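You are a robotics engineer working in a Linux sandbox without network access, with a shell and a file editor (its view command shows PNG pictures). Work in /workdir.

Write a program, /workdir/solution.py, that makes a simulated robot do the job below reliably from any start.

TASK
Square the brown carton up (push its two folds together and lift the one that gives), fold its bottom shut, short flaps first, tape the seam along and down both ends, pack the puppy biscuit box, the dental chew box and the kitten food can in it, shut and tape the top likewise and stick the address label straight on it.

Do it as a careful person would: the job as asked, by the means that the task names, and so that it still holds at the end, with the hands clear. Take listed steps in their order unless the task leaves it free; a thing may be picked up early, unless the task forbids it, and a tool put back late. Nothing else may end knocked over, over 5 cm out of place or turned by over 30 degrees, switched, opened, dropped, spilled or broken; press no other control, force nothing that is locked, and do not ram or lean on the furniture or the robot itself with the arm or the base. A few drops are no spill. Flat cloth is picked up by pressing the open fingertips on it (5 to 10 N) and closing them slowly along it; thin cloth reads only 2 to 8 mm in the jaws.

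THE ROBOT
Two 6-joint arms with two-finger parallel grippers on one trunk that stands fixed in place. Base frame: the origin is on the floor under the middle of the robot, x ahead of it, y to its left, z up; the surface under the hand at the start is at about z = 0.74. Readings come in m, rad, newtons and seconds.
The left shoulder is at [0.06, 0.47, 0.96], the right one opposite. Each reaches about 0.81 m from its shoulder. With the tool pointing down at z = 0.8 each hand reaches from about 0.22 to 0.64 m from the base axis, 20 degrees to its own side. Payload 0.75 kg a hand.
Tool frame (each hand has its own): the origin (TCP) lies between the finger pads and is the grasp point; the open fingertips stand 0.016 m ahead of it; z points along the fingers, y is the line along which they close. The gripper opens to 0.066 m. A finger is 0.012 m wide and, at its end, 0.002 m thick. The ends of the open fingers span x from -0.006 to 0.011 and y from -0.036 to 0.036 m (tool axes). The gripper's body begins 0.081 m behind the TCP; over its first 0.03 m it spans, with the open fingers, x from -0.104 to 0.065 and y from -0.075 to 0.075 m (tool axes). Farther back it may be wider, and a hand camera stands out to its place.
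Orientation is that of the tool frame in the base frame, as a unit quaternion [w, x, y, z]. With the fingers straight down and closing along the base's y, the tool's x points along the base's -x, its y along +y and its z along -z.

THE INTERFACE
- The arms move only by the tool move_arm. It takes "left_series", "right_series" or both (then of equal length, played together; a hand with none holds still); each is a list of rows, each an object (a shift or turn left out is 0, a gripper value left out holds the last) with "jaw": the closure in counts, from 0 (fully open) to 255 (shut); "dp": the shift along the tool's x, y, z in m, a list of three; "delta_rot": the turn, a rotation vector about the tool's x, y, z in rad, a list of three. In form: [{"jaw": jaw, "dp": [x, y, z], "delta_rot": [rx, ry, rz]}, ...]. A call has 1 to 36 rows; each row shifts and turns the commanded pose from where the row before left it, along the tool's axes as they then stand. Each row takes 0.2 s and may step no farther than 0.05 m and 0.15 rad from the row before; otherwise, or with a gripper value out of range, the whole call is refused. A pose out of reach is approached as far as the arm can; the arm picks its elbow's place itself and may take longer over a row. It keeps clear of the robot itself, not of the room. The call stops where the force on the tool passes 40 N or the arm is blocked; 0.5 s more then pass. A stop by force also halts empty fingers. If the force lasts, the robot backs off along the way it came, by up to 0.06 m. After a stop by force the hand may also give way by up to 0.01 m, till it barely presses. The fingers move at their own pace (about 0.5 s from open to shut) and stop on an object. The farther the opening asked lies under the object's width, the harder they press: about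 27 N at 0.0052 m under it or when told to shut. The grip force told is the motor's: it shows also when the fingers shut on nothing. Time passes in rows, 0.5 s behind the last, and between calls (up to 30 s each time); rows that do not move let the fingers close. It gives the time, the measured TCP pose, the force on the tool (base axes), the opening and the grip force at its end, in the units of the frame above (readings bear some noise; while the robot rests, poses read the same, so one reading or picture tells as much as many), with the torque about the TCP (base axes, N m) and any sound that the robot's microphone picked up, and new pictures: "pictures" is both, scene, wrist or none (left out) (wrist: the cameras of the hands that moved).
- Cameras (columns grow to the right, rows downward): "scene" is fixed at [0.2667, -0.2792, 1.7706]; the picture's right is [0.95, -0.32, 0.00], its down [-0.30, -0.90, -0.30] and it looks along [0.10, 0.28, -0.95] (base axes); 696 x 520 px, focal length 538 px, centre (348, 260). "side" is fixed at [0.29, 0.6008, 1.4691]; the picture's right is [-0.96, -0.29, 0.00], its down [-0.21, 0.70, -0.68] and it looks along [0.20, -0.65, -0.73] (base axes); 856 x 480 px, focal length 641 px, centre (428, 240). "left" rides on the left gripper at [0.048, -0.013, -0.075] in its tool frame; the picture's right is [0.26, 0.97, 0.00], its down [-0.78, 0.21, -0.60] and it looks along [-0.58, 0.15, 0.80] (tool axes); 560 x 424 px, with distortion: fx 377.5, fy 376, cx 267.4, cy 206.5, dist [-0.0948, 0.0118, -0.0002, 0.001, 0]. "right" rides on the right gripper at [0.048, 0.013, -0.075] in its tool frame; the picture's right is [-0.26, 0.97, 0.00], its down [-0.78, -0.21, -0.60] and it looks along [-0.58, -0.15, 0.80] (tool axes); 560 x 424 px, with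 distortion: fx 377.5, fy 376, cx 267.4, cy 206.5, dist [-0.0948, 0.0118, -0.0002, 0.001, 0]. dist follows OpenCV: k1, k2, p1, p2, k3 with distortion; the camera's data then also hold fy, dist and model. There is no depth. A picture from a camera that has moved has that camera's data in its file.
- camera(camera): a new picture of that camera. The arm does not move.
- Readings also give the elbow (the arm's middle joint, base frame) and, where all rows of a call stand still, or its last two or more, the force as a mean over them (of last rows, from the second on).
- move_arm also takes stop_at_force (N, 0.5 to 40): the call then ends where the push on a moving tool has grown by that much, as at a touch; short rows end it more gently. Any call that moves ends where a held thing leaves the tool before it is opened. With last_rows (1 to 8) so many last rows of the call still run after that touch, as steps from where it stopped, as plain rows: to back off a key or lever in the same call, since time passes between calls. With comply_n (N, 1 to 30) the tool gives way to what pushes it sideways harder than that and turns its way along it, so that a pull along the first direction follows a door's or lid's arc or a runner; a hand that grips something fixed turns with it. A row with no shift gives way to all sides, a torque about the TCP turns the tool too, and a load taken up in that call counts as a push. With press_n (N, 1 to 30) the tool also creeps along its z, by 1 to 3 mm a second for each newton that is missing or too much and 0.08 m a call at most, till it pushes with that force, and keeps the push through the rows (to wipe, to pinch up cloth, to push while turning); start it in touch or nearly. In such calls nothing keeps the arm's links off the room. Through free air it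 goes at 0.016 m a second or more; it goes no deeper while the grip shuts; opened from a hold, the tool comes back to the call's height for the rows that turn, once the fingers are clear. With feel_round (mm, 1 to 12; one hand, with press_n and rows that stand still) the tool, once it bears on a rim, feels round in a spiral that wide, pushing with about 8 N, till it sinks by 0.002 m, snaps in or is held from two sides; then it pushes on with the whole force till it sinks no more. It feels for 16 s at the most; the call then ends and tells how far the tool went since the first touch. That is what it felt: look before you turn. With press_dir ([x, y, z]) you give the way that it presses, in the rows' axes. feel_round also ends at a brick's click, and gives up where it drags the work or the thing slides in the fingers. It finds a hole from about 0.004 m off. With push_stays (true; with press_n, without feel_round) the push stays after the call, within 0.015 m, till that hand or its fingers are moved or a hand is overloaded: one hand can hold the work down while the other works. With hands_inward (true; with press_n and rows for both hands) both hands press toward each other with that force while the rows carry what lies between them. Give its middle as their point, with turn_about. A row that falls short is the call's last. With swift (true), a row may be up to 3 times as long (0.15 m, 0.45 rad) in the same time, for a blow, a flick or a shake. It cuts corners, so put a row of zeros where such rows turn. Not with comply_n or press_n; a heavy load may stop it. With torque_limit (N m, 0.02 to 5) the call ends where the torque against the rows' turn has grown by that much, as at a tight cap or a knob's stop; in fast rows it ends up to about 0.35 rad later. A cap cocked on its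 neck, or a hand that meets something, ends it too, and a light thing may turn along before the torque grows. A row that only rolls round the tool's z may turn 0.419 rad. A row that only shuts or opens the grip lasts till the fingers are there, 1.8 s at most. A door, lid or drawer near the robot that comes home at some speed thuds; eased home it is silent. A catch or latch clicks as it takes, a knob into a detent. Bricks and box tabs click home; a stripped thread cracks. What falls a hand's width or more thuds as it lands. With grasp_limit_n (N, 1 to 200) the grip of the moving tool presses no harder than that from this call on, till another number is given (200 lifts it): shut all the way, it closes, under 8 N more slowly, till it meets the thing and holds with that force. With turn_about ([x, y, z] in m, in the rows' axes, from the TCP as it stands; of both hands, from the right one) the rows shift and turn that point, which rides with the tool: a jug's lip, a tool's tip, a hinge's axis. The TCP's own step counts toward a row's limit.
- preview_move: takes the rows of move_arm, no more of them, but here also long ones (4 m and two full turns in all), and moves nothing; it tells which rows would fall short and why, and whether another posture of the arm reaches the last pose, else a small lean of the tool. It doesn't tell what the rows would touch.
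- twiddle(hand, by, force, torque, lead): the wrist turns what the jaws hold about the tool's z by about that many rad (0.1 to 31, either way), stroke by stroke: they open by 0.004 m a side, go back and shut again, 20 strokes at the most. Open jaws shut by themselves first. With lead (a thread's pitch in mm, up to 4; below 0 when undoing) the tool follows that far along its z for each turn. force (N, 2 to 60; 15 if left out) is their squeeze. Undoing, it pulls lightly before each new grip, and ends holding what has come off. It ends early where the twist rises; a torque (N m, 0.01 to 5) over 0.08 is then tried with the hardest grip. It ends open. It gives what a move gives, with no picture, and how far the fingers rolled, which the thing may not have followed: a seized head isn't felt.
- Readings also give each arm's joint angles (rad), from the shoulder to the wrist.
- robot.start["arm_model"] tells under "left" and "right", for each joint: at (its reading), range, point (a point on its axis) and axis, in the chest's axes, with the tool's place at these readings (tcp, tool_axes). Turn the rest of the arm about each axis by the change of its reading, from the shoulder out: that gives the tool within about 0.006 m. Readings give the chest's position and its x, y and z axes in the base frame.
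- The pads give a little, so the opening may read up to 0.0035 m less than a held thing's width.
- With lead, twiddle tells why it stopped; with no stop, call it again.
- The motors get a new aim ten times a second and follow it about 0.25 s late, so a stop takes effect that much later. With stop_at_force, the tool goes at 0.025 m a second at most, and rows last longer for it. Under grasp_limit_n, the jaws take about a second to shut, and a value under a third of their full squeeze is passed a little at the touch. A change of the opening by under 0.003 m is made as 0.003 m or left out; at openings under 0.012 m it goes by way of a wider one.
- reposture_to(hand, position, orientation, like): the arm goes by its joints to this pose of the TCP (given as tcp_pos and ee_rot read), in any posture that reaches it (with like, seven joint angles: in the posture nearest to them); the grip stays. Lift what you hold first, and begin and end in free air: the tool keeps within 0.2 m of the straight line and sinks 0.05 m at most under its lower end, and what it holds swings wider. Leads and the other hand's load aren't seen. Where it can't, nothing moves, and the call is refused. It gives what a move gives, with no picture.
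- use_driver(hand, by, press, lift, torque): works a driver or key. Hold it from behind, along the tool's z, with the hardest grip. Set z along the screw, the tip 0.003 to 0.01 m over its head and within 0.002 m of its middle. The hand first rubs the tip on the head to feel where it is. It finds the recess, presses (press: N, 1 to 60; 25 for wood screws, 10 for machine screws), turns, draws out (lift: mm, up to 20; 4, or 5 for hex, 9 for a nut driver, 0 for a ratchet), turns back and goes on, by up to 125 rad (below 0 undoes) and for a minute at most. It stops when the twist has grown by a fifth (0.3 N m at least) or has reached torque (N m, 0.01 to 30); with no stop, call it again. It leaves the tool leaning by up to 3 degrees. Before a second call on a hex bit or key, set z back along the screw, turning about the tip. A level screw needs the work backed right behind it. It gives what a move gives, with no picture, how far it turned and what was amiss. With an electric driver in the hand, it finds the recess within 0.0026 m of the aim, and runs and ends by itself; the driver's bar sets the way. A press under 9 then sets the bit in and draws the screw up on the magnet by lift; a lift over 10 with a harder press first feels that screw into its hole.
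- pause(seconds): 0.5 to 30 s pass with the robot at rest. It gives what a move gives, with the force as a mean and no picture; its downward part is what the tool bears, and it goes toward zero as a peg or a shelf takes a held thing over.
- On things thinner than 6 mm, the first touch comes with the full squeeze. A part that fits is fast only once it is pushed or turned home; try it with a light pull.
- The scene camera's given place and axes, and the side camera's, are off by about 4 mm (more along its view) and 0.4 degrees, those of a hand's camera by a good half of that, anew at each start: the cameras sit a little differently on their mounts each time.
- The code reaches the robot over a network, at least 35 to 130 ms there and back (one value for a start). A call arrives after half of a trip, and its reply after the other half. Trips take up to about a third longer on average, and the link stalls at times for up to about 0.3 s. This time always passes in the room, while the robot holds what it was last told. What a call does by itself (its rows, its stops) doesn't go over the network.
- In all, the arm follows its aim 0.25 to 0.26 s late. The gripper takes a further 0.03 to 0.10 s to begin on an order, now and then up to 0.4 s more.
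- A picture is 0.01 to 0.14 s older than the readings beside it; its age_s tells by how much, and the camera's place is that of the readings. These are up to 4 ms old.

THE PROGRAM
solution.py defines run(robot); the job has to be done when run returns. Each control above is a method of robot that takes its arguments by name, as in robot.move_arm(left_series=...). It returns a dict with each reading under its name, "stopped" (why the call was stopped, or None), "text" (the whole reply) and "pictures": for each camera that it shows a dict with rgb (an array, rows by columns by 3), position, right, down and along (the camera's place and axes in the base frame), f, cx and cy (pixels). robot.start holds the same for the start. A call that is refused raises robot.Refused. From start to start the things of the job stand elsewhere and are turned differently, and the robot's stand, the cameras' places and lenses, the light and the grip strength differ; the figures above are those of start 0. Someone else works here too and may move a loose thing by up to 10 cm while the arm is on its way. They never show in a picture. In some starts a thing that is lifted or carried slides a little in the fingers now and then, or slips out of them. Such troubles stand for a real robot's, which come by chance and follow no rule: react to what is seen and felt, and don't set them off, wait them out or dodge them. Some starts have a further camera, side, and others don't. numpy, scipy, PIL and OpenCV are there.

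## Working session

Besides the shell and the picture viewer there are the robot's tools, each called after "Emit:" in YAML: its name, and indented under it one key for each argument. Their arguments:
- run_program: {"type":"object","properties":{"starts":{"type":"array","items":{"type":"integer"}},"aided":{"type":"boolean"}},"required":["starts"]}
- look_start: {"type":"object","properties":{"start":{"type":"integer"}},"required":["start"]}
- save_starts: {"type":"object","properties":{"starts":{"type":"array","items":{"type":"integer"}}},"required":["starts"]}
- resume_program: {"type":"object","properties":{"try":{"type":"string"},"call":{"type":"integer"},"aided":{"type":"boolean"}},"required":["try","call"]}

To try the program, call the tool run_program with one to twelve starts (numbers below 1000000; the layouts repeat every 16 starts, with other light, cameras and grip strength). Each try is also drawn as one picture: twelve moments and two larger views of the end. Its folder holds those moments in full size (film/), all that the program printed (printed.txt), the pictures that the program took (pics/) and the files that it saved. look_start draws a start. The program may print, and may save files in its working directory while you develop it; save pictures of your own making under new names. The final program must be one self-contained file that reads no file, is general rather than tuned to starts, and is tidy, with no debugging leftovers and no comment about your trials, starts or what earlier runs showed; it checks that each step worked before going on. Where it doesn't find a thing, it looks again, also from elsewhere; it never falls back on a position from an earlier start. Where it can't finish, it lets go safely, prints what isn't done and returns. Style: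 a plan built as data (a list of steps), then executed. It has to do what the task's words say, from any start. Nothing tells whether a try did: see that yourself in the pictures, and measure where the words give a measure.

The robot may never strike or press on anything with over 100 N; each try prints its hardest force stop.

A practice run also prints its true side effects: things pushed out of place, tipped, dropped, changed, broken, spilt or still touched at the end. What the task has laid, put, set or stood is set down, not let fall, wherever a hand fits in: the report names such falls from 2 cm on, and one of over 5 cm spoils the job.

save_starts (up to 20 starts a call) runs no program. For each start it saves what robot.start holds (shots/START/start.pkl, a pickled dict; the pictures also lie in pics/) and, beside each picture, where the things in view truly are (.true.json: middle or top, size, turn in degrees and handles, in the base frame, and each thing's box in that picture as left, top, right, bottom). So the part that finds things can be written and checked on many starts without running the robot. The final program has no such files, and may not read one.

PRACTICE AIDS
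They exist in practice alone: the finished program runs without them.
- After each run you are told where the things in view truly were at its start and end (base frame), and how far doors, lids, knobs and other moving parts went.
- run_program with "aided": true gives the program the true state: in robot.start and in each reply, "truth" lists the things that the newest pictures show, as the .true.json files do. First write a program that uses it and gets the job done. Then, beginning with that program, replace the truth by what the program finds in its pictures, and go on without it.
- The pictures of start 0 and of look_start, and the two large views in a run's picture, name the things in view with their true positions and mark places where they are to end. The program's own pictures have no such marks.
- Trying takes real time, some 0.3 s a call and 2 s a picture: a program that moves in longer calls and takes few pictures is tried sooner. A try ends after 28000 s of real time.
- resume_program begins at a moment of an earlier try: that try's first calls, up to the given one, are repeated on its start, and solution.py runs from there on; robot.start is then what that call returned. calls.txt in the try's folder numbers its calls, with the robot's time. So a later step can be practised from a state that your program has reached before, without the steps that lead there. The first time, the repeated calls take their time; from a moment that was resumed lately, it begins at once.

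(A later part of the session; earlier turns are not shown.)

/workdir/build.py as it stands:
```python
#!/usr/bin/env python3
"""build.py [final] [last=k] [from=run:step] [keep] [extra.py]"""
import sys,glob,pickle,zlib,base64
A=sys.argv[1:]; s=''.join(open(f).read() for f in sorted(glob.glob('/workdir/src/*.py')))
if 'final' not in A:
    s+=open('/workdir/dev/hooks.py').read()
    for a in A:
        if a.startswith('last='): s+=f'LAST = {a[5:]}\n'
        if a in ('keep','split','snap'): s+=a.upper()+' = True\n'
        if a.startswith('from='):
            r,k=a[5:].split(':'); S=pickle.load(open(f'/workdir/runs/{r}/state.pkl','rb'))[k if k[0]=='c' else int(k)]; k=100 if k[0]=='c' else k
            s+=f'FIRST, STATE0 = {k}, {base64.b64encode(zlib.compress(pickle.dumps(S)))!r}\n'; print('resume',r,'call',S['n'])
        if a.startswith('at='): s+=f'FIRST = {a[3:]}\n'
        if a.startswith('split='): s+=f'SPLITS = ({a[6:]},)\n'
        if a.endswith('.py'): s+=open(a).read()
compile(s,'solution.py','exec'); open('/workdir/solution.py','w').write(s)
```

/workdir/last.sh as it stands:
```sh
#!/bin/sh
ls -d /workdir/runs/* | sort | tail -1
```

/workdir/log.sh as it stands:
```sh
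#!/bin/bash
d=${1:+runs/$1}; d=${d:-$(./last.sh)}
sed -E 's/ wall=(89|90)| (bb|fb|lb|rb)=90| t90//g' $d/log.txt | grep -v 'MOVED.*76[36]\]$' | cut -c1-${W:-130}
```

```bash
cd /workdir && d=$(./last.sh); echo $d; W=130 ./log.sh | sed -E 's/ F\[[^]]*\]//g' | cut -c1-120
```

```text
/workdir/runs/129_start0
STEP 5 tape the bottom [173] t=0
  plan taking_the_gun 0.0 swivel:5
  see[175] tape gun q0.78/1 [384,-543] 1 err[-2,2] -0.5 z0.769 t0
   .[176] r[450,-542,788] m[3,2,3] w46 C[359,-227,876] y-26 bb=51 fb=50 lb=88 rb=88  
   .[177] r[450,-542,748] m[-1,-1,0] w46 C[359,-227,876] y-26 bb=51 fb=50 lb=88 rb=88  
   .[178] r[450,-542,748] m[0,-2,0] w22 C[359,-227,876] y-26 bb=51 fb=50 lb=88 rb=88  
   .[179] r[450,-542,758] m[0,-1,-2] w22 C[359,-227,876] y-26 bb=51 fb=50 lb=88 rb=88  
   .[180] r[450,-542,788] m[1,-2,2] w22 C[359,-227,876] y-26 bb=51 fb=50 lb=88 rb=88  
   g[181] goal[220,-330,-81] m[5,-1,3] true[386,-270,-89] off[-1,-2,-2] p0 w22 lm[-1,-2,1] 
  plan showing_the_gun 0.0 
  grip[189] [48,2,15] 48.7 sw0.1 q0.43 err handle[-6,1,3] centre[-5,1,2]
  plan holding_shut 0.0 
   g[191] goal[126,26,270] m[0,3,3] true[117,5,92] off[0,0,0] p0 w22 lm[-1,-1,3] 
   g[192] goal[127,26,270] m[0,4,4] true[114,6,92] off[0,0,0] p0 w22 lm[1,1,-3] 
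  see[194] brown carton q0.78/1 [398,-149] [-26,90,90,90,90,90] err[1,1,1] 0.0 | C[358,-227,876] y-26 
  plan taping 0.0 
   g[196] goal[150,1,-45] m[0,2,-1] true[154,2,-49] off[0,0,0] p0 w22 lm[0,1,-3] 
   g[197] goal[138,1,-10] m[-7,2,1] true[141,4,-15] off[0,-2,0] p6 w22 lm[0,1,-2] rip, rip
   g[198] goal[110,1,22] m[-1,1,5] true[115,1,24] off[0,-2,0] p0 w22 lm[0,1,-2] 
   g[199] goal[87,1,12] m[3,-4,1] true[92,-1,10] off[1,-2,-3] p8 w22 lm[0,1,-2] rip, rip
   g[200] goal[54,1,12] m[-2,-2,0] true[55,-2,10] off[-1,1,1] p8 w22 lm[0,1,-2] rip
   g[201] goal[20,1,12] m[2,-1,1] true[24,0,10] off[0,2,0] p8 w22 lm[0,1,-2] rip
   g[202] goal[-13,1,12] m[0,0,0] true[-11,1,10] off[-1,3,1] p8 w22 lm[0,1,-2] rip
   g[203] goal[-11,-4,12] m[-1,2,1] true[-10,1,10] off[-1,4,0] p8 w22 lm[1,2,-4] 
   g[205] goal[-12,2,12] m[-1,1,0] true[-11,1,10] off[-1,4,0] p8 w22 lm[-4,-1,0] 
   g[206] goal[-52,1,12] m[0,-1,0] true[-48,-2,11] off[-1,4,0] p8 w22 lm[-4,-2,-1] rip, rip
   g[207] goal[-92,-2,12] m[5,2,-2] true[-79,-1,10] off[-1,4,0] p8 w22 lm[-4,-2,0] rip, rip
   g[209] goal[-145,-3,-14] m[-4,2,-2] true[-146,1,-10] off[-4,2,-2] p0 w22 lm[-4,-2,-1] rip
   g[210] goal[-133,0,-14] m[3,-1,4] true[-130,-2,-8] off[-1,1,-1] p8 w22 lm[-4,-2,-1] rip
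   g[212] goal[-240,-6,35] m[-4,3,1] true[-242,-2,34] off[-1,1,-1] p0 w22 lm[-2,-1,1] rip,snap
  plan laying_the_gun_down 0.0 swivel:5
   .[215] r[624,-558,795] m[0,2,0] w22 C[357,-219,876] y-26  
   .[216] r[443,-542,760] m[1,0,2] w22 C[357,-219,876] y-26  
   .[217] r[443,-542,748] m[-1,1,-1] w22 C[357,-219,876] y-26  
   .[218] r[443,-542,748] m[0,0,0] w46 C[357,-219,876] y-26  
   .[219] r[443,-542,878] m[1,-1,2] w66 C[357,-219,876] y-26  
  see[220] tape gun q0.77/1 [377,-547] 4 err[-2,3] -0.6 z0.769 t0
  see[225] brown carton q0.66/1 [396,-140] [-27,90,90,90,90,90] err[0,1,1] -0.7 | C[357,-219,876] y-26 
ALL DONE
END [225] t=551.1
```

```bash
cd /workdir && ./build.py && cp solution.py old/sol130.py
```

```text
(no output)
```

Emit:
run_program:
  starts: [1,5,7,9,10,13,14,15,19,20,22,28]
  aided: true

```text
start 1: the program ran to its end; ended at 1118 s after 489 calls; force stops 0; side effects: none; picture: runs/130_start1/film.png
truly, at the start (base frame, m): brown carton middle [0.46, -0.113, 0.742], turned -90.0 degrees; puppy biscuit box middle [0.481, 0.086, 0.759], turned 70.0 degrees; brown carton inside top [0.415, -0.113, 0.828], turned -90.0 degrees; dental chew box middle [0.313, 0.223, 0.756], turned 93.0 degrees; kitten food can middle [0.317, 0.087, 0.759], turned 77.0 degrees; address label middle [0.575, 0.147, 0.815], turned -90.0 degrees; brown carton left bottom flap middle [0.37, -0.077, 0.749], turned to 0.0 degrees (shut 90.0, open 0.0); brown carton front bottom flap middle [0.366, -0.113, 0.742], turned to 0.0 degrees (shut 90.0, open 0.0); brown carton back bottom flap middle [0.366, -0.282, 0.752], turned to 0.0 degrees (shut 90.0, open 0.0); brown carton left wall middle [0.46, -0.077, 0.749], turned to 2.0 degrees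 (shut 90.0, open 0.0); orange ball middle [0.327, 0.301, 0.762], turned -90.0 degrees; brown carton right bottom flap middle [0.37, -0.318, 0.745], turned to -0.0 degrees (shut 90.0, open 0.0); brown carton back wall middle [0.46, -0.282, 0.752], turned to 178.0 degrees (shut 90.0, open 0.0); blue ball middle [0.389, 0.301, 0.762], turned -90.0 degrees; brown carton right wall middle [0.46, -0.318, 0.745], turned to 2.0 degrees (shut 90.0, open 0.0); brown carton left top flap middle [0.55, -0.077, 0.749], turned to 0.0 degrees (shut 90.0, open 0.0)
truly, at the end (base frame, m): brown carton middle [0.374, -0.228, 0.792], turned 160.0 degrees; puppy biscuit box middle [0.392, -0.192, 0.766], turned 159.0 degrees; address label middle [0.575, 0.147, 0.815], turned -90.0 degrees; brown carton front top flap middle [0.385, -0.196, 0.869], turned to 53.1 degrees (shut 90.0, open 0.0); brown carton back top flap middle [0.42, -0.097, 0.869], turned to 52.4 degrees (shut 90.0, open 0.0); brown carton right top flap middle [0.329, -0.119, 0.841], turned to 87.8 degrees (shut 90.0, open 0.0); brown carton right wall middle [0.288, -0.104, 0.792], turned to 89.5 degrees (shut 90.0, open 0.0); brown carton back wall middle [0.432, -0.064, 0.792], turned to 90.5 degrees (shut 90.0, open 0.0); brown carton left top flap middle [0.477, -0.174, 0.841], turned to 87.8 degrees (shut 90.0, open 0.0); brown carton right bottom flap middle [0.329, -0.119, 0.745], turned to 89.7 degrees (shut 90.0, open 0.0); brown carton front bottom flap middle [0.388, -0.187, 0.742], turned to 90.0 degrees (shut 90.0, open 0.0); brown carton left wall middle [0.517, -0.188, 0.792], turned to 89.5 degrees (shut 90.0, open 0.0); label feeder middle [0.601, 0.147, 0.777], turned -90.0 degrees; orange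 ball middle [0.327, 0.301, 0.762], turned -90.0 degrees; red tape gun middle [0.473, -0.511, 0.769], turned 8.0 degrees; blue ball middle [0.389, 0.301, 0.762], turned -90.0 degrees
truly, parts that move: brown carton left bottom flap turns from 90 (shut) to 0 (open) degrees: 0 at the start, 0 to 138 on the way, 89.7 at the end; brown carton front bottom flap turns from 90 (shut) to 0 (open) degrees: 0 at the start, -0.5 to 90.3 on the way, 90 at the end; brown carton back bottom flap turns from 90 (shut) to 0 (open) degrees: 0 at the start, 0 to 90.3 on the way, 90 at the end; brown carton left wall turns from 90 (shut) to 0 (open) degrees: 2 at the start, 2 to 135 on the way, 89.5 at the end; brown carton right bottom flap turns from 90 (shut) to 0 (open) degrees: -0 at the start, -0 to 137.2 on the way, 89.7 at the end; brown carton back wall turns from 90 (shut) to 0 (open) degrees: 178 at the start, 45 to 178 on the way, 90.5 at the end; brown carton right wall turns from 90 (shut) to 0 (open) degrees: 2 at the start, 2 to 135 on the way, 89.5 at the end; brown carton left top flap turns from 90 (shut) to 0 (open) degrees: 0 at the start, 0 to 128 on the way, 87.8 at the end

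start 5: the program ran to its end; ended at 1124 s after 495 calls; force stops 0; side effects: none; picture: runs/130_start5/film.png
truly, at the start (base frame, m): brown carton middle [0.46, -0.113, 0.742], turned -90.0 degrees; puppy biscuit box middle [0.464, 0.168, 0.759], turned -101.0 degrees; brown carton inside top [0.415, -0.113, 0.828], turned -90.0 degrees; dental chew box middle [0.31, 0.194, 0.756], turned 70.0 degrees; kitten food can middle [0.343, 0.049, 0.759], turned 113.0 degrees; address label middle [0.575, 0.147, 0.815], turned -90.0 degrees; blue ball middle [0.389, 0.301, 0.762], turned -90.0 degrees; orange ball middle [0.327, 0.301, 0.762], turned -90.0 degrees; thumb nut middle [0.47, 0.27, 0.747], turned -90.0 degrees; yellow ball middle [0.389, 0.363, 0.762], turned -90.0 degrees; green ball middle [0.327, 0.363, 0.762], turned -90.0 degrees; ball stand middle [0.358, 0.332, 0.744], turned -90.0 degrees; brown carton left bottom flap middle [0.37, -0.077, 0.749], turned to 0.0 degrees (shut 90.0, open 0.0); pompom teaser middle [0.56, 0.267, 0.778], turned -90.0 degrees; brown carton front bottom flap middle [0.366, -0.113, 0.742], turned to 0.0 degrees (shut 90.0, open 0.0); label feeder middle [0.601, 0.147, 0.777], turned -90.0 degrees
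truly, at the end (base frame, m): brown carton middle [0.37, -0.225, 0.792], turned 161.0 degrees; address label middle [0.412, -0.1, 0.845], turned -110.0 degrees; brown carton front top flap middle [0.385, -0.184, 0.843], turned to 90.2 degrees (shut 90.0, open 0.0); brown carton back top flap middle [0.41, -0.1, 0.843], turned to 90.3 degrees (shut 90.0, open 0.0); brown carton right top flap middle [0.324, -0.115, 0.839], turned to 90.0 degrees (shut 90.0, open 0.0); brown carton left top flap middle [0.471, -0.169, 0.839], turned to 90.0 degrees (shut 90.0, open 0.0); brown carton back wall middle [0.425, -0.06, 0.792], turned to 91.3 degrees (shut 90.0, open 0.0); brown carton right wall middle [0.283, -0.101, 0.792], turned to 88.7 degrees (shut 90.0, open 0.0); brown carton left wall middle [0.512, -0.182, 0.792], turned to 88.7 degrees (shut 90.0, open 0.0); label feeder middle [0.601, 0.147, 0.777], turned -90.0 degrees; thumb nut middle [0.47, 0.27, 0.747], turned -90.0 degrees; blue ball middle [0.389, 0.301, 0.762], turned -90.0 degrees; orange ball middle [0.327, 0.301, 0.762], turned -90.0 degrees
truly, parts that move: brown carton left bottom flap turns from 90 (shut) to 0 (open) degrees: 0 at the start, 0 to 137.7 on the way, 89.7 at the end; brown carton front bottom flap turns from 90 (shut) to 0 (open) degrees: 0 at the start, -1.4 to 90.3 on the way, 90 at the end; brown carton right bottom flap turns from 90 (shut) to 0 (open) degrees: -0 at the start, -0 to 137 on the way, 89.7 at the end; brown carton back bottom flap turns from 90 (shut) to 0 (open) degrees: 0 at the start, 0 to 90.3 on the way, 90 at the end; brown carton right wall turns from 90 (shut) to 0 (open) degrees: 2 at the start, 2 to 132.7 on the way, 88.7 at the end; brown carton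 back wall turns from 90 (shut) to 0 (open) degrees: 178 at the start, 47.3 to 178 on the way, 91.3 at the end; brown carton right top flap turns from 90 (shut) to 0 (open) degrees: -0 at the start, -0.1 to 127.8 on the way, 90 at the end; brown carton back top flap turns from 90 (shut) to 0 (open) degrees: 0 at the start, -1.2 to 90.3 on the way, 90.3 at the end

start 7: the program ran to its end; ended at 371 s after 139 calls; force stops 0; side effects: wj gun is still touched; picture: runs/130_start7/film.png
truly, at the start (base frame, m): brown carton middle [0.444, -0.113, 0.742], turned -96.0 degrees; puppy biscuit box middle [0.48, 0.149, 0.759], turned 88.0 degrees; brown carton inside top [0.4, -0.109, 0.828], turned -96.0 degrees; dental chew box middle [0.335, 0.221, 0.756], turned 1.0 degrees; kitten food can middle [0.356, 0.087, 0.759], turned 114.0 degrees; address label middle [0.595, 0.13, 0.815], turned -105.0 degrees; blue ball middle [0.389, 0.301, 0.762], turned -90.0 degrees; orange ball middle [0.327, 0.301, 0.762], turned -90.0 degrees; brown carton front bottom flap middle [0.351, -0.104, 0.742], turned to 0.0 degrees (shut 90.0, open 0.0); brown carton left bottom flap middle [0.358, -0.069, 0.749], turned to 0.0 degrees (shut 90.0, open 0.0); brown carton back bottom flap middle [0.335, -0.273, 0.752], turned to 0.0 degrees (shut 90.0, open 0.0); brown carton left wall middle [0.448, -0.078, 0.749], turned to 2.0 degrees (shut 90.0, open 0.0); yellow ball middle [0.389, 0.363, 0.762], turned -90.0 degrees; thumb nut middle [0.47, 0.27, 0.747], turned -90.0 degrees; green ball middle [0.327, 0.363, 0.762], turned -90.0 degrees; ball stand middle [0.358, 0.332, 0.744], turned -90.0 degrees
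truly, at the end (base frame, m): brown carton middle [0.336, -0.218, 0.876], turned -26.0 degrees; puppy biscuit box middle [0.48, 0.149, 0.759], turned 88.0 degrees; dental chew box middle [0.335, 0.221, 0.756], turned 1.0 degrees; kitten food can middle [0.356, 0.087, 0.759], turned 114.0 degrees; address label middle [0.595, 0.13, 0.815], turned -105.0 degrees; red tape gun middle [0.5, -0.207, 1.237], turned -75.0 degrees; brown carton back bottom flap middle [0.403, -0.094, 0.955], turned to 50.6 degrees (shut 90.0, open 0.0); brown carton left bottom flap middle [0.306, -0.107, 0.924], turned to 88.8 degrees (shut 90.0, open 0.0); brown carton front bottom flap middle [0.351, -0.187, 0.954], turned to 51.7 degrees (shut 90.0, open 0.0); brown carton right bottom flap middle [0.448, -0.175, 0.924], turned to 88.8 degrees (shut 90.0, open 0.0); brown carton back wall middle [0.418, -0.064, 0.876], turned to 91.9 degrees (shut 90.0, open 0.0); brown carton left wall middle [0.268, -0.087, 0.876], turned to 88.1 degrees (shut 90.0, open 0.0); brown carton right wall middle [0.487, -0.195, 0.876], turned to 88.1 degrees (shut 90.0, open 0.0); brown carton back top flap middle [0.418, -0.065, 0.783], turned to 0.5 degrees (shut 90.0, open 0.0)
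truly, parts that move: brown carton front bottom flap turns from 90 (shut) to 0 (open) degrees: 0 at the start, 0 to 90.2 on the way, 51.7 at the end; brown carton left bottom flap turns from 90 (shut) to 0 (open) degrees: 0 at the start, 0 to 138 on the way, 88.8 at the end; brown carton back bottom flap turns from 90 (shut) to 0 (open) degrees: 0 at the start, 0 to 90.3 on the way, 50.6 at the end; brown carton left wall turns from 90 (shut) to 0 (open) degrees: 2 at the start, 2 to 135 on the way, 88.1 at the end; brown carton right wall turns from 90 (shut) to 0 (open) degrees: 2 at the start, 2 to 135 on the way, 88.1 at the end; brown carton right bottom flap turns from 90 (shut) to 0 (open) degrees: -0 at the start, -0 to 137.4 on the way, 88.8 at the end; brown carton back wall turns from 90 (shut) to 0 (open) degrees: 178 at the start, 45 to 178 on the way, 91.9 at the end; brown carton right top flap turns from 90 (shut) to 0 (open) degrees: -0 at the start, -0 to -0 on the way, 0 at the end

start 9: the program ran to its end; ended at 625 s after 289 calls; force stops 2, the hardest at 56 N; side effects: none; picture: runs/130_start9/film.png
truly, at the start (base frame, m): brown carton middle [0.423, -0.127, 0.742], turned -87.0 degrees; puppy biscuit box middle [0.477, 0.121, 0.759], turned 15.0 degrees; brown carton inside top [0.379, -0.129, 0.828], turned -87.0 degrees; dental chew box middle [0.33, 0.197, 0.756], turned -179.0 degrees; kitten food can middle [0.342, 0.096, 0.759], turned 113.0 degrees; address label middle [0.601, 0.118, 0.815], turned -100.0 degrees; orange ball middle [0.327, 0.301, 0.762], turned -90.0 degrees; blue ball middle [0.389, 0.301, 0.762], turned -90.0 degrees; brown carton left bottom flap middle [0.332, -0.096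, 0.749], turned to 0.0 degrees (shut 90.0, open 0.0); brown carton front bottom flap middle [0.329, -0.131, 0.742], turned to 0.0 degrees (shut 90.0, open 0.0); green ball middle [0.327, 0.363, 0.762], turned -90.0 degrees; ball stand middle [0.358, 0.333, 0.744], turned -90.0 degrees; thumb nut middle [0.47, 0.271, 0.747], turned -90.0 degrees; yellow ball middle [0.389, 0.363, 0.762], turned -90.0 degrees; brown carton left wall middle [0.421, -0.092, 0.749], turned to 2.0 degrees (shut 90.0, open 0.0); pompom teaser middle [0.56, 0.267, 0.778], turned -90.0 degrees
truly, at the end (base frame, m): brown carton middle [0.448, -0.375, 0.792], turned -167.0 degrees; puppy biscuit box middle [0.326, -0.097, 0.759], turned 3.0 degrees; brown carton inside top [0.428, -0.29, 0.748], turned -167.0 degrees; dental chew box middle [0.33, 0.197, 0.756], turned -179.0 degrees; kitten food can middle [0.342, 0.096, 0.759], turned 113.0 degrees; address label middle [0.601, 0.118, 0.815], turned -100.0 degrees; brown carton right top flap middle [0.307, -0.319, 0.882], turned to -0.2 degrees (shut 90.0, open 0.0); brown carton back top flap middle [0.399, -0.193, 0.884], turned to -19.9 degrees (shut 90.0, open 0.0); brown carton front top flap middle [0.448, -0.374, 0.886], turned to 1.2 degrees (shut 90.0, open 0.0); brown carton right wall middle [0.307, -0.319, 0.792], turned to 88.0 degrees (shut 90.0, open 0.0); brown carton back wall middle [0.402, -0.207, 0.792], turned to 92.0 degrees (shut 90.0, open 0.0); brown carton right bottom flap middle [0.348, -0.308, 0.746], turned to 89.9 degrees (shut 90.0, open 0.0); brown carton left top flap middle [0.544, -0.262, 0.882], turned to 0.0 degrees (shut 90.0, open 0.0); brown carton back bottom flap middle [0.412, -0.249, 0.742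], turned to 90.2 degrees (shut 90.0, open 0.0); brown carton front bottom flap middle [0.438, -0.333, 0.742], turned to 90.1 degrees (shut 90.0, open 0.0); brown carton left wall middle [0.544, -0.262, 0.792], turned to 88.0 degrees (shut 90.0, open 0.0)
truly, parts that move: brown carton left bottom flap turns from 90 (shut) to 0 (open) degrees: 0 at the start, -0.2 to 137.6 on the way, 89.9 at the end; brown carton front bottom flap turns from 90 (shut) to 0 (open) degrees: 0 at the start, -0.6 to 90.3 on the way, 90.1 at the end; brown carton left wall turns from 90 (shut) to 0 (open) degrees: 2 at the start, 2 to 133.4 on the way, 88 at the end; brown carton right bottom flap turns from 90 (shut) to 0 (open) degrees: -0 at the start, -0.3 to 138.1 on the way, 89.9 at the end; brown carton back bottom flap turns from 90 (shut) to 0 (open) degrees: 0 at the start, 0 to 90.3 on the way, 90.2 at the end; brown carton right wall turns from 90 (shut) to 0 (open) degrees: 2 at the start, 2 to 133.4 on the way, 88 at the end; brown carton back wall turns from 90 (shut) to 0 (open) degrees: 178 at the start, 46.6 to 178 on the way, 92 at the end; brown carton right top flap turns from 90 (shut) to 0 (open) degrees: -0 at the start, -0.4 to -0 on the way, -0.2 at the end

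start 10: the program ran to its end; ended at 1082 s after 443 calls; force stops 0; side effects: none; picture: runs/130_start10/film.png
truly, at the start (base frame, m): brown carton middle [0.441, -0.136, 0.742], turned -93.0 degrees; puppy biscuit box middle [0.417, 0.115, 0.759], turned 126.0 degrees; brown carton inside top [0.396, -0.133, 0.828], turned -93.0 degrees; dental chew box middle [0.303, 0.148, 0.756], turned 15.0 degrees; kitten food can middle [0.295, 0.04, 0.759], turned -127.0 degrees; address label middle [0.534, 0.087, 0.815], turned -106.0 degrees; brown carton back bottom flap middle [0.337, -0.3, 0.752], turned to 0.0 degrees (shut 90.0, open 0.0); brown carton front bottom flap middle [0.347, -0.13, 0.742], turned to 0.0 degrees (shut 90.0, open 0.0); brown carton left bottom flap middle [0.353, -0.096, 0.749], turned to 0.0 degrees (shut 90.0, open 0.0); brown carton back wall middle [0.431, -0.305, 0.752], turned to 178.0 degrees (shut 90.0, open 0.0); brown carton left wall middle [0.443, -0.101, 0.749], turned to 2.0 degrees (shut 90.0, open 0.0); brown carton back top flap middle [0.525, -0.311, 0.752], turned to 0.0 degrees (shut 90.0, open 0.0); brown carton front top flap middle [0.534, -0.141, 0.742], turned to 0.0 degrees (shut 90.0, open 0.0); brown carton left top flap middle [0.533, -0.106, 0.749], turned to 0.0 degrees (shut 90.0, open 0.0); orange ball middle [0.277, 0.251, 0.762], turned -90.0 degrees; blue ball middle [0.339, 0.251, 0.762], turned -90.0 degrees
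truly, at the end (base frame, m): brown carton middle [0.34, -0.218, 0.792], turned 154.0 degrees; address label middle [0.391, -0.094, 0.845], turned -116.0 degrees; brown carton front top flap middle [0.359, -0.179, 0.843], turned to 90.1 degrees (shut 90.0, open 0.0); brown carton back top flap middle [0.395, -0.099, 0.843], turned to 90.3 degrees (shut 90.0, open 0.0); brown carton right top flap middle [0.307, -0.104, 0.839], turned to 90.0 degrees (shut 90.0, open 0.0); brown carton left top flap middle [0.447, -0.175, 0.839], turned to 90.0 degrees (shut 90.0, open 0.0); brown carton back wall middle [0.414, -0.061, 0.792], turned to 91.3 degrees (shut 90.0, open 0.0); brown carton right wall middle [0.268, -0.085, 0.792], turned to 88.7 degrees (shut 90.0, open 0.0); brown carton left wall middle [0.486, -0.193, 0.792], turned to 88.7 degrees (shut 90.0, open 0.0); label feeder middle [0.559, 0.079, 0.777], turned -106.0 degrees; pompom teaser middle [0.51, 0.217, 0.778], turned -90.0 degrees; thumb nut middle [0.42, 0.22, 0.747], turned -90.0 degrees; blue ball middle [0.339, 0.251, 0.762], turned -90.0 degrees; orange ball middle [0.277, 0.251, 0.762], turned -90.0 degrees; carton leaflet middle [0.75, -0.027, 0.873], turned -91.0 degrees; ball stand middle [0.308, 0.282, 0.744], turned -90.0 degrees
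truly, parts that move: brown carton back bottom flap turns from 90 (shut) to 0 (open) degrees: 0 at the start, 0 to 90.3 on the way, 90 at the end; brown carton front bottom flap turns from 90 (shut) to 0 (open) degrees: 0 at the start, 0 to 90.3 on the way, 90 at the end; brown carton left bottom flap turns from 90 (shut) to 0 (open) degrees: 0 at the start, 0 to 137.5 on the way, 89.7 at the end; brown carton back wall turns from 90 (shut) to 0 (open) degrees: 178 at the start, 45.7 to 178 on the way, 91.3 at the end; brown carton left wall turns from 90 (shut) to 0 (open) degrees: 2 at the start, 2 to 134.3 on the way, 88.7 at the end; brown carton back top flap turns from 90 (shut) to 0 (open) degrees: 0 at the start, -0.7 to 90.3 on the way, 90.3 at the end; brown carton front top flap turns from 90 (shut) to 0 (open) degrees: 0 at the start, 0 to 90.3 on the way, 90.1 at the end; brown carton left top flap turns from 90 (shut) to 0 (open) degrees: 0 at the start, -0.2 to 132 on the way, 90 at the end

start 13: the program ran to its end; ended at 1075 s after 460 calls; force stops 0; side effects: none; picture: runs/130_start13/film.png
truly, at the start (base frame, m): brown carton middle [0.404, -0.143, 0.742], turned -89.0 degrees; puppy biscuit box middle [0.454, 0.124, 0.759], turned 76.0 degrees; brown carton inside top [0.359, -0.144, 0.828], turned -89.0 degrees; dental chew box middle [0.379, 0.229, 0.756], turned 4.0 degrees; kitten food can middle [0.322, 0.077, 0.759], turned -58.0 degrees; address label middle [0.564, 0.118, 0.815], turned -97.0 degrees; blue ball middle [0.389, 0.301, 0.762], turned -90.0 degrees; orange ball middle [0.327, 0.301, 0.762], turned -90.0 degrees; thumb nut middle [0.47, 0.27, 0.747], turned -90.0 degrees; ball stand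 middle [0.358, 0.332, 0.744], turned -90.0 degrees; yellow ball middle [0.389, 0.363, 0.762], turned -90.0 degrees; pompom teaser middle [0.56, 0.267, 0.778], turned -90.0 degrees; green ball middle [0.327, 0.363, 0.762], turned -90.0 degrees; brown carton left bottom flap middle [0.314, -0.109, 0.749], turned to 0.0 degrees (shut 90.0, open 0.0); label feeder middle [0.59, 0.115, 0.777], turned -97.0 degrees; brown carton front bottom flap middle [0.31, -0.144, 0.742], turned to 0.0 degrees (shut 90.0, open 0.0)
truly, at the end (base frame, m): brown carton middle [0.379, -0.217, 0.792], turned 162.0 degrees; address label middle [0.418, -0.092, 0.845], turned -108.0 degrees; brown carton front top flap middle [0.393, -0.176, 0.843], turned to 90.1 degrees (shut 90.0, open 0.0); brown carton back top flap middle [0.416, -0.091, 0.843], turned to 90.3 degrees (shut 90.0, open 0.0); brown carton right top flap middle [0.33, -0.108, 0.839], turned to 90.0 degrees (shut 90.0, open 0.0); brown carton left top flap middle [0.479, -0.158, 0.839], turned to 90.0 degrees (shut 90.0, open 0.0); brown carton back wall middle [0.429, -0.05, 0.792], turned to 91.3 degrees (shut 90.0, open 0.0); brown carton right wall middle [0.288, -0.096, 0.792], turned to 88.7 degrees (shut 90.0, open 0.0); brown carton left wall middle [0.52, -0.171, 0.792], turned to 88.7 degrees (shut 90.0, open 0.0); label feeder middle [0.59, 0.115, 0.777], turned -97.0 degrees; thumb nut middle [0.47, 0.27, 0.747], turned -90.0 degrees; blue ball middle [0.389, 0.301, 0.762], turned -90.0 degrees; orange ball middle [0.327, 0.301, 0.762], turned -90.0 degrees
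truly, parts that move: brown carton left bottom flap turns from 90 (shut) to 0 (open) degrees: 0 at the start, 0 to 137.9 on the way, 89.7 at the end; brown carton front bottom flap turns from 90 (shut) to 0 (open) degrees: 0 at the start, 0 to 90.3 on the way, 90 at the end; brown carton back wall turns from 90 (shut) to 0 (open) degrees: 178 at the start, 47.4 to 178 on the way, 91.3 at the end; brown carton back bottom flap turns from 90 (shut) to 0 (open) degrees: 0 at the start, 0 to 90.3 on the way, 90 at the end; brown carton back top flap turns from 90 (shut) to 0 (open) degrees: 0 at the start, -0.6 to 90.3 on the way, 90.3 at the end; brown carton right bottom flap turns from 90 (shut) to 0 (open) degrees: -0 at the start, -0 to 137.6 on the way, 89.7 at the end; brown carton right top flap turns from 90 (shut) to 0 (open) degrees: -0 at the start, -0 to 127.8 on the way, 90 at the end; brown carton left wall turns from 90 (shut) to 0 (open) degrees: 2 at the start, 2 to 132.6 on the way, 88.7 at the end

start 14: the program ran to its end; ended at 380 s after 212 calls; force stops 0; side effects: none; picture: runs/130_start14/film.png
truly, at the start (base frame, m): brown carton middle [0.454, -0.135, 0.742], turned -78.0 degrees; puppy biscuit box middle [0.427, 0.101, 0.759], turned 179.0 degrees; brown carton inside top [0.411, -0.145, 0.828], turned -78.0 degrees; dental chew box middle [0.403, 0.199, 0.756], turned 12.0 degrees; kitten food can middle [0.319, 0.054, 0.759], turned 163.0 degrees; address label middle [0.594, 0.129, 0.815], turned -90.0 degrees; orange ball middle [0.327, 0.301, 0.762], turned -90.0 degrees; blue ball middle [0.389, 0.301, 0.762], turned -90.0 degrees; brown carton front bottom flap middle [0.363, -0.155, 0.742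], turned to 0.0 degrees (shut 90.0, open 0.0); brown carton left bottom flap middle [0.359, -0.12, 0.749], turned to 0.0 degrees (shut 90.0, open 0.0); thumb nut middle [0.47, 0.27, 0.747], turned -90.0 degrees; brown carton back bottom flap middle [0.399, -0.321, 0.752], turned to 0.0 degrees (shut 90.0, open 0.0); brown carton left wall middle [0.447, -0.101, 0.749], turned to 2.0 degrees (shut 90.0, open 0.0); ball stand middle [0.358, 0.332, 0.744], turned -90.0 degrees; brown carton back wall middle [0.491, -0.301, 0.752], turned to 178.0 degrees (shut 90.0, open 0.0); green ball middle [0.327, 0.363, 0.762], turned -90.0 degrees
truly, at the end (base frame, m): brown carton middle [0.501, -0.156, 0.742], turned -90.0 degrees; puppy biscuit box middle [0.43, 0.108, 0.759], turned 178.0 degrees; brown carton inside top [0.457, -0.155, 0.828], turned -90.0 degrees; dental chew box middle [0.403, 0.199, 0.756], turned 12.0 degrees; kitten food can middle [0.317, 0.065, 0.759], turned 164.0 degrees; address label middle [0.594, 0.129, 0.815], turned -90.0 degrees; brown carton back bottom flap middle [0.406, -0.325, 0.758], turned to -0.8 degrees (shut 90.0, open 0.0); brown carton left bottom flap middle [0.412, -0.12, 0.752], turned to 0.1 degrees (shut 90.0, open 0.0); brown carton right bottom flap middle [0.41, -0.36, 0.748], turned to 0.6 degrees (shut 90.0, open 0.0); brown carton front bottom flap middle [0.407, -0.155, 0.742], turned to 0.3 degrees (shut 90.0, open 0.0); brown carton left wall middle [0.502, -0.12, 0.752], turned to 4.1 degrees (shut 90.0, open 0.0); brown carton back wall middle [0.5, -0.325, 0.758], turned to 176.0 degrees (shut 90.0, open 0.0); brown carton right wall middle [0.5, -0.361, 0.748], turned to 4.0 degrees (shut 90.0, open 0.0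); brown carton left top flap middle [0.591, -0.121, 0.752], turned to -0.1 degrees (shut 90.0, open 0.0); brown carton front top flap middle [0.595, -0.157, 0.742], turned to 0.2 degrees (shut 90.0, open 0.0); brown carton back top flap middle [0.594, -0.326, 0.758], turned to -0.4 degrees (shut 90.0, open 0.0)
truly, parts that move: brown carton front bottom flap turns from 90 (shut) to 0 (open) degrees: 0 at the start, 0 to 0.4 on the way, 0.3 at the end; brown carton left bottom flap turns from 90 (shut) to 0 (open) degrees: 0 at the start, -0.1 to 0.3 on the way, 0.1 at the end; brown carton back bottom flap turns from 90 (shut) to 0 (open) degrees: 0 at the start, -0.9 to 1.2 on the way, -0.8 at the end; brown carton left wall turns from 90 (shut) to 0 (open) degrees: 2 at the start, 2 to 38.1 on the way, 4.1 at the end; brown carton back wall turns from 90 (shut) to 0 (open) degrees: 178 at the start, 141.9 to 178 on the way, 176 at the end; brown carton right bottom flap turns from 90 (shut) to 0 (open) degrees: -0 at the start, -0.3 to 0.6 on the way, 0.6 at the end; brown carton right wall turns from 90 (shut) to 0 (open) degrees: 2 at the start, 2 to 38.1 on the way, 4 at the end; brown carton left top flap turns from 90 (shut) to 0 (open) degrees: 0 at the start, -0.5 to 0.2 on the way, -0.1 at the end

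start 15: the program ran to its end; ended at 1095 s after 455 calls; force stops 0; side effects: none; picture: runs/130_start15/film.png
truly, at the start (base frame, m): brown carton middle [0.451, -0.134, 0.742], turned -92.0 degrees; puppy biscuit box middle [0.478, 0.13, 0.759], turned 35.0 degrees; brown carton inside top [0.407, -0.132, 0.828], turned -92.0 degrees; dental chew box middle [0.333, 0.212, 0.756], turned 117.0 degrees; kitten food can middle [0.363, 0.093, 0.759], turned -91.0 degrees; address label middle [0.596, 0.11, 0.815], turned -81.0 degrees; brown carton left bottom flap middle [0.363, -0.095, 0.749], turned to 0.0 degrees (shut 90.0, open 0.0); brown carton front bottom flap middle [0.357, -0.13, 0.742], turned to 0.0 degrees (shut 90.0, open 0.0); orange ball middle [0.327, 0.301, 0.762], turned -90.0 degrees; brown carton left wall middle [0.453, -0.099, 0.749], turned to 2.0 degrees (shut 90.0, open 0.0); blue ball middle [0.389, 0.301, 0.762], turned -90.0 degrees; brown carton back bottom flap middle [0.351, -0.3, 0.752], turned to 0.0 degrees (shut 90.0, open 0.0); green ball middle [0.327, 0.363, 0.762], turned -90.0 degrees; ball stand middle [0.358, 0.332, 0.744], turned -90.0 degrees; yellow ball middle [0.389, 0.363, 0.762], turned -90.0 degrees; thumb nut middle [0.47, 0.27, 0.747], turned -90.0 degrees
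truly, at the end (base frame, m): brown carton middle [0.383, -0.223, 0.792], turned 161.0 degrees; address label middle [0.425, -0.099, 0.845], turned -110.0 degrees; brown carton front top flap middle [0.398, -0.182, 0.843], turned to 90.1 degrees (shut 90.0, open 0.0); brown carton back top flap middle [0.424, -0.099, 0.843], turned to 90.3 degrees (shut 90.0, open 0.0); brown carton right top flap middle [0.337, -0.114, 0.839], turned to 90.0 degrees (shut 90.0, open 0.0); brown carton left top flap middle [0.485, -0.166, 0.839], turned to 90.0 degrees (shut 90.0, open 0.0); brown carton back wall middle [0.438, -0.058, 0.792], turned to 90.7 degrees (shut 90.0, open 0.0); brown carton right wall middle [0.296, -0.1, 0.792], turned to 89.3 degrees (shut 90.0, open 0.0); brown carton left wall middle [0.526, -0.18, 0.792], turned to 89.3 degrees (shut 90.0, open 0.0); label feeder middle [0.622, 0.114, 0.777], turned -81.0 degrees; thumb nut middle [0.47, 0.27, 0.747], turned -90.0 degrees; red tape gun middle [0.451, -0.491, 0.769], turned 7.0 degrees; blue ball middle [0.389, 0.301, 0.762], turned -90.0 degrees; orange ball middle [0.327, 0.301, 0.762], turned -90.0 degrees
truly, parts that move: brown carton left bottom flap turns from 90 (shut) to 0 (open) degrees: 0 at the start, 0 to 128.5 on the way, 89.7 at the end; brown carton front bottom flap turns from 90 (shut) to 0 (open) degrees: 0 at the start, 0 to 90.3 on the way, 90 at the end; brown carton left wall turns from 90 (shut) to 0 (open) degrees: 2 at the start, 2 to 132.9 on the way, 89.3 at the end; brown carton back bottom flap turns from 90 (shut) to 0 (open) degrees: 0 at the start, 0 to 90.3 on the way, 90 at the end; brown carton right bottom flap turns from 90 (shut) to 0 (open) degrees: -0 at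 the start, -0 to 128.3 on the way, 89.7 at the end; brown carton back wall turns from 90 (shut) to 0 (open) degrees: 178 at the start, 47.1 to 178 on the way, 90.7 at the end; brown carton back top flap turns from 90 (shut) to 0 (open) degrees: 0 at the start, -1.4 to 90.3 on the way, 90.3 at the end; brown carton right wall turns from 90 (shut) to 0 (open) degrees: 2 at the start, 2 to 132.9 on the way, 89.3 at the end

start 19: the program ran to its end; ended at 819 s after 418 calls; force stops 0; side effects: none; picture: runs/130_start19/film.png
truly, at the start (base frame, m): brown carton middle [0.373, -0.189, 0.742], turned -88.0 degrees; puppy biscuit box middle [0.409, 0.07, 0.759], turned -117.0 degrees; brown carton inside top [0.328, -0.191, 0.828], turned -88.0 degrees; dental chew box middle [0.319, 0.175, 0.756], turned -173.0 degrees; kitten food can middle [0.293, 0.07, 0.759], turned -81.0 degrees; address label middle [0.544, 0.123, 0.815], turned -95.0 degrees; brown carton left wall middle [0.371, -0.154, 0.749], turned to 2.0 degrees (shut 90.0, open 0.0); brown carton left bottom flap middle [0.281, -0.158, 0.749], turned to 0.0 degrees (shut 90.0, open 0.0); brown carton front bottom flap middle [0.279, -0.193, 0.742], turned to 0.0 degrees (shut 90.0, open 0.0); brown carton left top flap middle [0.461, -0.151, 0.749], turned to 0.0 degrees (shut 90.0, open 0.0); brown carton front top flap middle [0.466, -0.186, 0.742], turned to 0.0 degrees (shut 90.0, open 0.0); brown carton back wall middle [0.38, -0.359, 0.752], turned to 178.0 degrees (shut 90.0, open 0.0); brown carton back bottom flap middle [0.286, -0.363, 0.752], turned to 0.0 degrees (shut 90.0, open 0.0); brown carton back top flap middle [0.474, -0.355, 0.752], turned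 to 0.0 degrees (shut 90.0, open 0.0); orange ball middle [0.277, 0.251, 0.762], turned -90.0 degrees; blue ball middle [0.339, 0.251, 0.762], turned -90.0 degrees
truly, at the end (base frame, m): brown carton middle [0.367, -0.31, 0.792], turned -178.0 degrees; puppy biscuit box middle [0.36, -0.268, 0.766], turned -178.0 degrees; brown carton inside top [0.365, -0.224, 0.748], turned -178.0 degrees; dental chew box middle [0.385, -0.172, 0.763], turned 6.0 degrees; kitten food can middle [0.345, -0.046, 0.768], turned 1.0 degrees; address label middle [0.544, 0.123, 0.815], turned -95.0 degrees; brown carton back top flap middle [0.355, -0.137, 0.886], turned to -0.4 degrees (shut 90.0, open 0.0); brown carton right top flap middle [0.24, -0.228, 0.882], turned to -0.2 degrees (shut 90.0, open 0.0); brown carton front top flap middle [0.367, -0.31, 0.886], turned to 0.9 degrees (shut 90.0, open 0.0); brown carton back wall middle [0.355, -0.137, 0.792], turned to 92.2 degrees (shut 90.0, open 0.0); brown carton right wall middle [0.24, -0.227, 0.792], turned to 87.8 degrees (shut 90.0, open 0.0); brown carton left top flap middle [0.483, -0.22, 0.882], turned to -0.0 degrees (shut 90.0, open 0.0); brown carton right bottom flap middle [0.283, -0.225, 0.746], turned to 89.9 degrees (shut 90.0, open 0.0); brown carton back bottom flap middle [0.357, -0.18, 0.742], turned to 90.2 degrees (shut 90.0, open 0.0); brown carton front bottom flap middle [0.366, -0.267, 0.742], turned to 90.1 degrees (shut 90.0, open 0.0); brown carton left wall middle [0.483, -0.22, 0.792], turned to 87.8 degrees (shut 90.0, open 0.0)
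truly, parts that move: brown carton left wall turns from 90 (shut) to 0 (open) degrees: 2 at the start, 2 to 133.5 on the way, 87.8 at the end; brown carton left bottom flap turns from 90 (shut) to 0 (open) degrees: 0 at the start, 0 to 137.1 on the way, 89.9 at the end; brown carton front bottom flap turns from 90 (shut) to 0 (open) degrees: 0 at the start, 0 to 90.3 on the way, 90.1 at the end; brown carton left top flap turns from 90 (shut) to 0 (open) degrees: 0 at the start, 0 to 0 on the way, -0 at the end; brown carton front top flap turns from 90 (shut) to 0 (open) degrees: 0 at the start, -0.7 to 2 on the way, 0.9 at the end; brown carton back wall turns from 90 (shut) to 0 (open) degrees: 178 at the start, 46.5 to 178 on the way, 92.2 at the end; brown carton back bottom flap turns from 90 (shut) to 0 (open) degrees: 0 at the start, -0.3 to 90.3 on the way, 90.2 at the end; brown carton back top flap turns from 90 (shut) to 0 (open) degrees: 0 at the start, -0.4 to 3 on the way, -0.4 at the end

start 20: the program ran to its end; ended at 653 s after 279 calls; force stops 0; side effects: wj carton front bottom is still touched; picture: runs/130_start20/film.png
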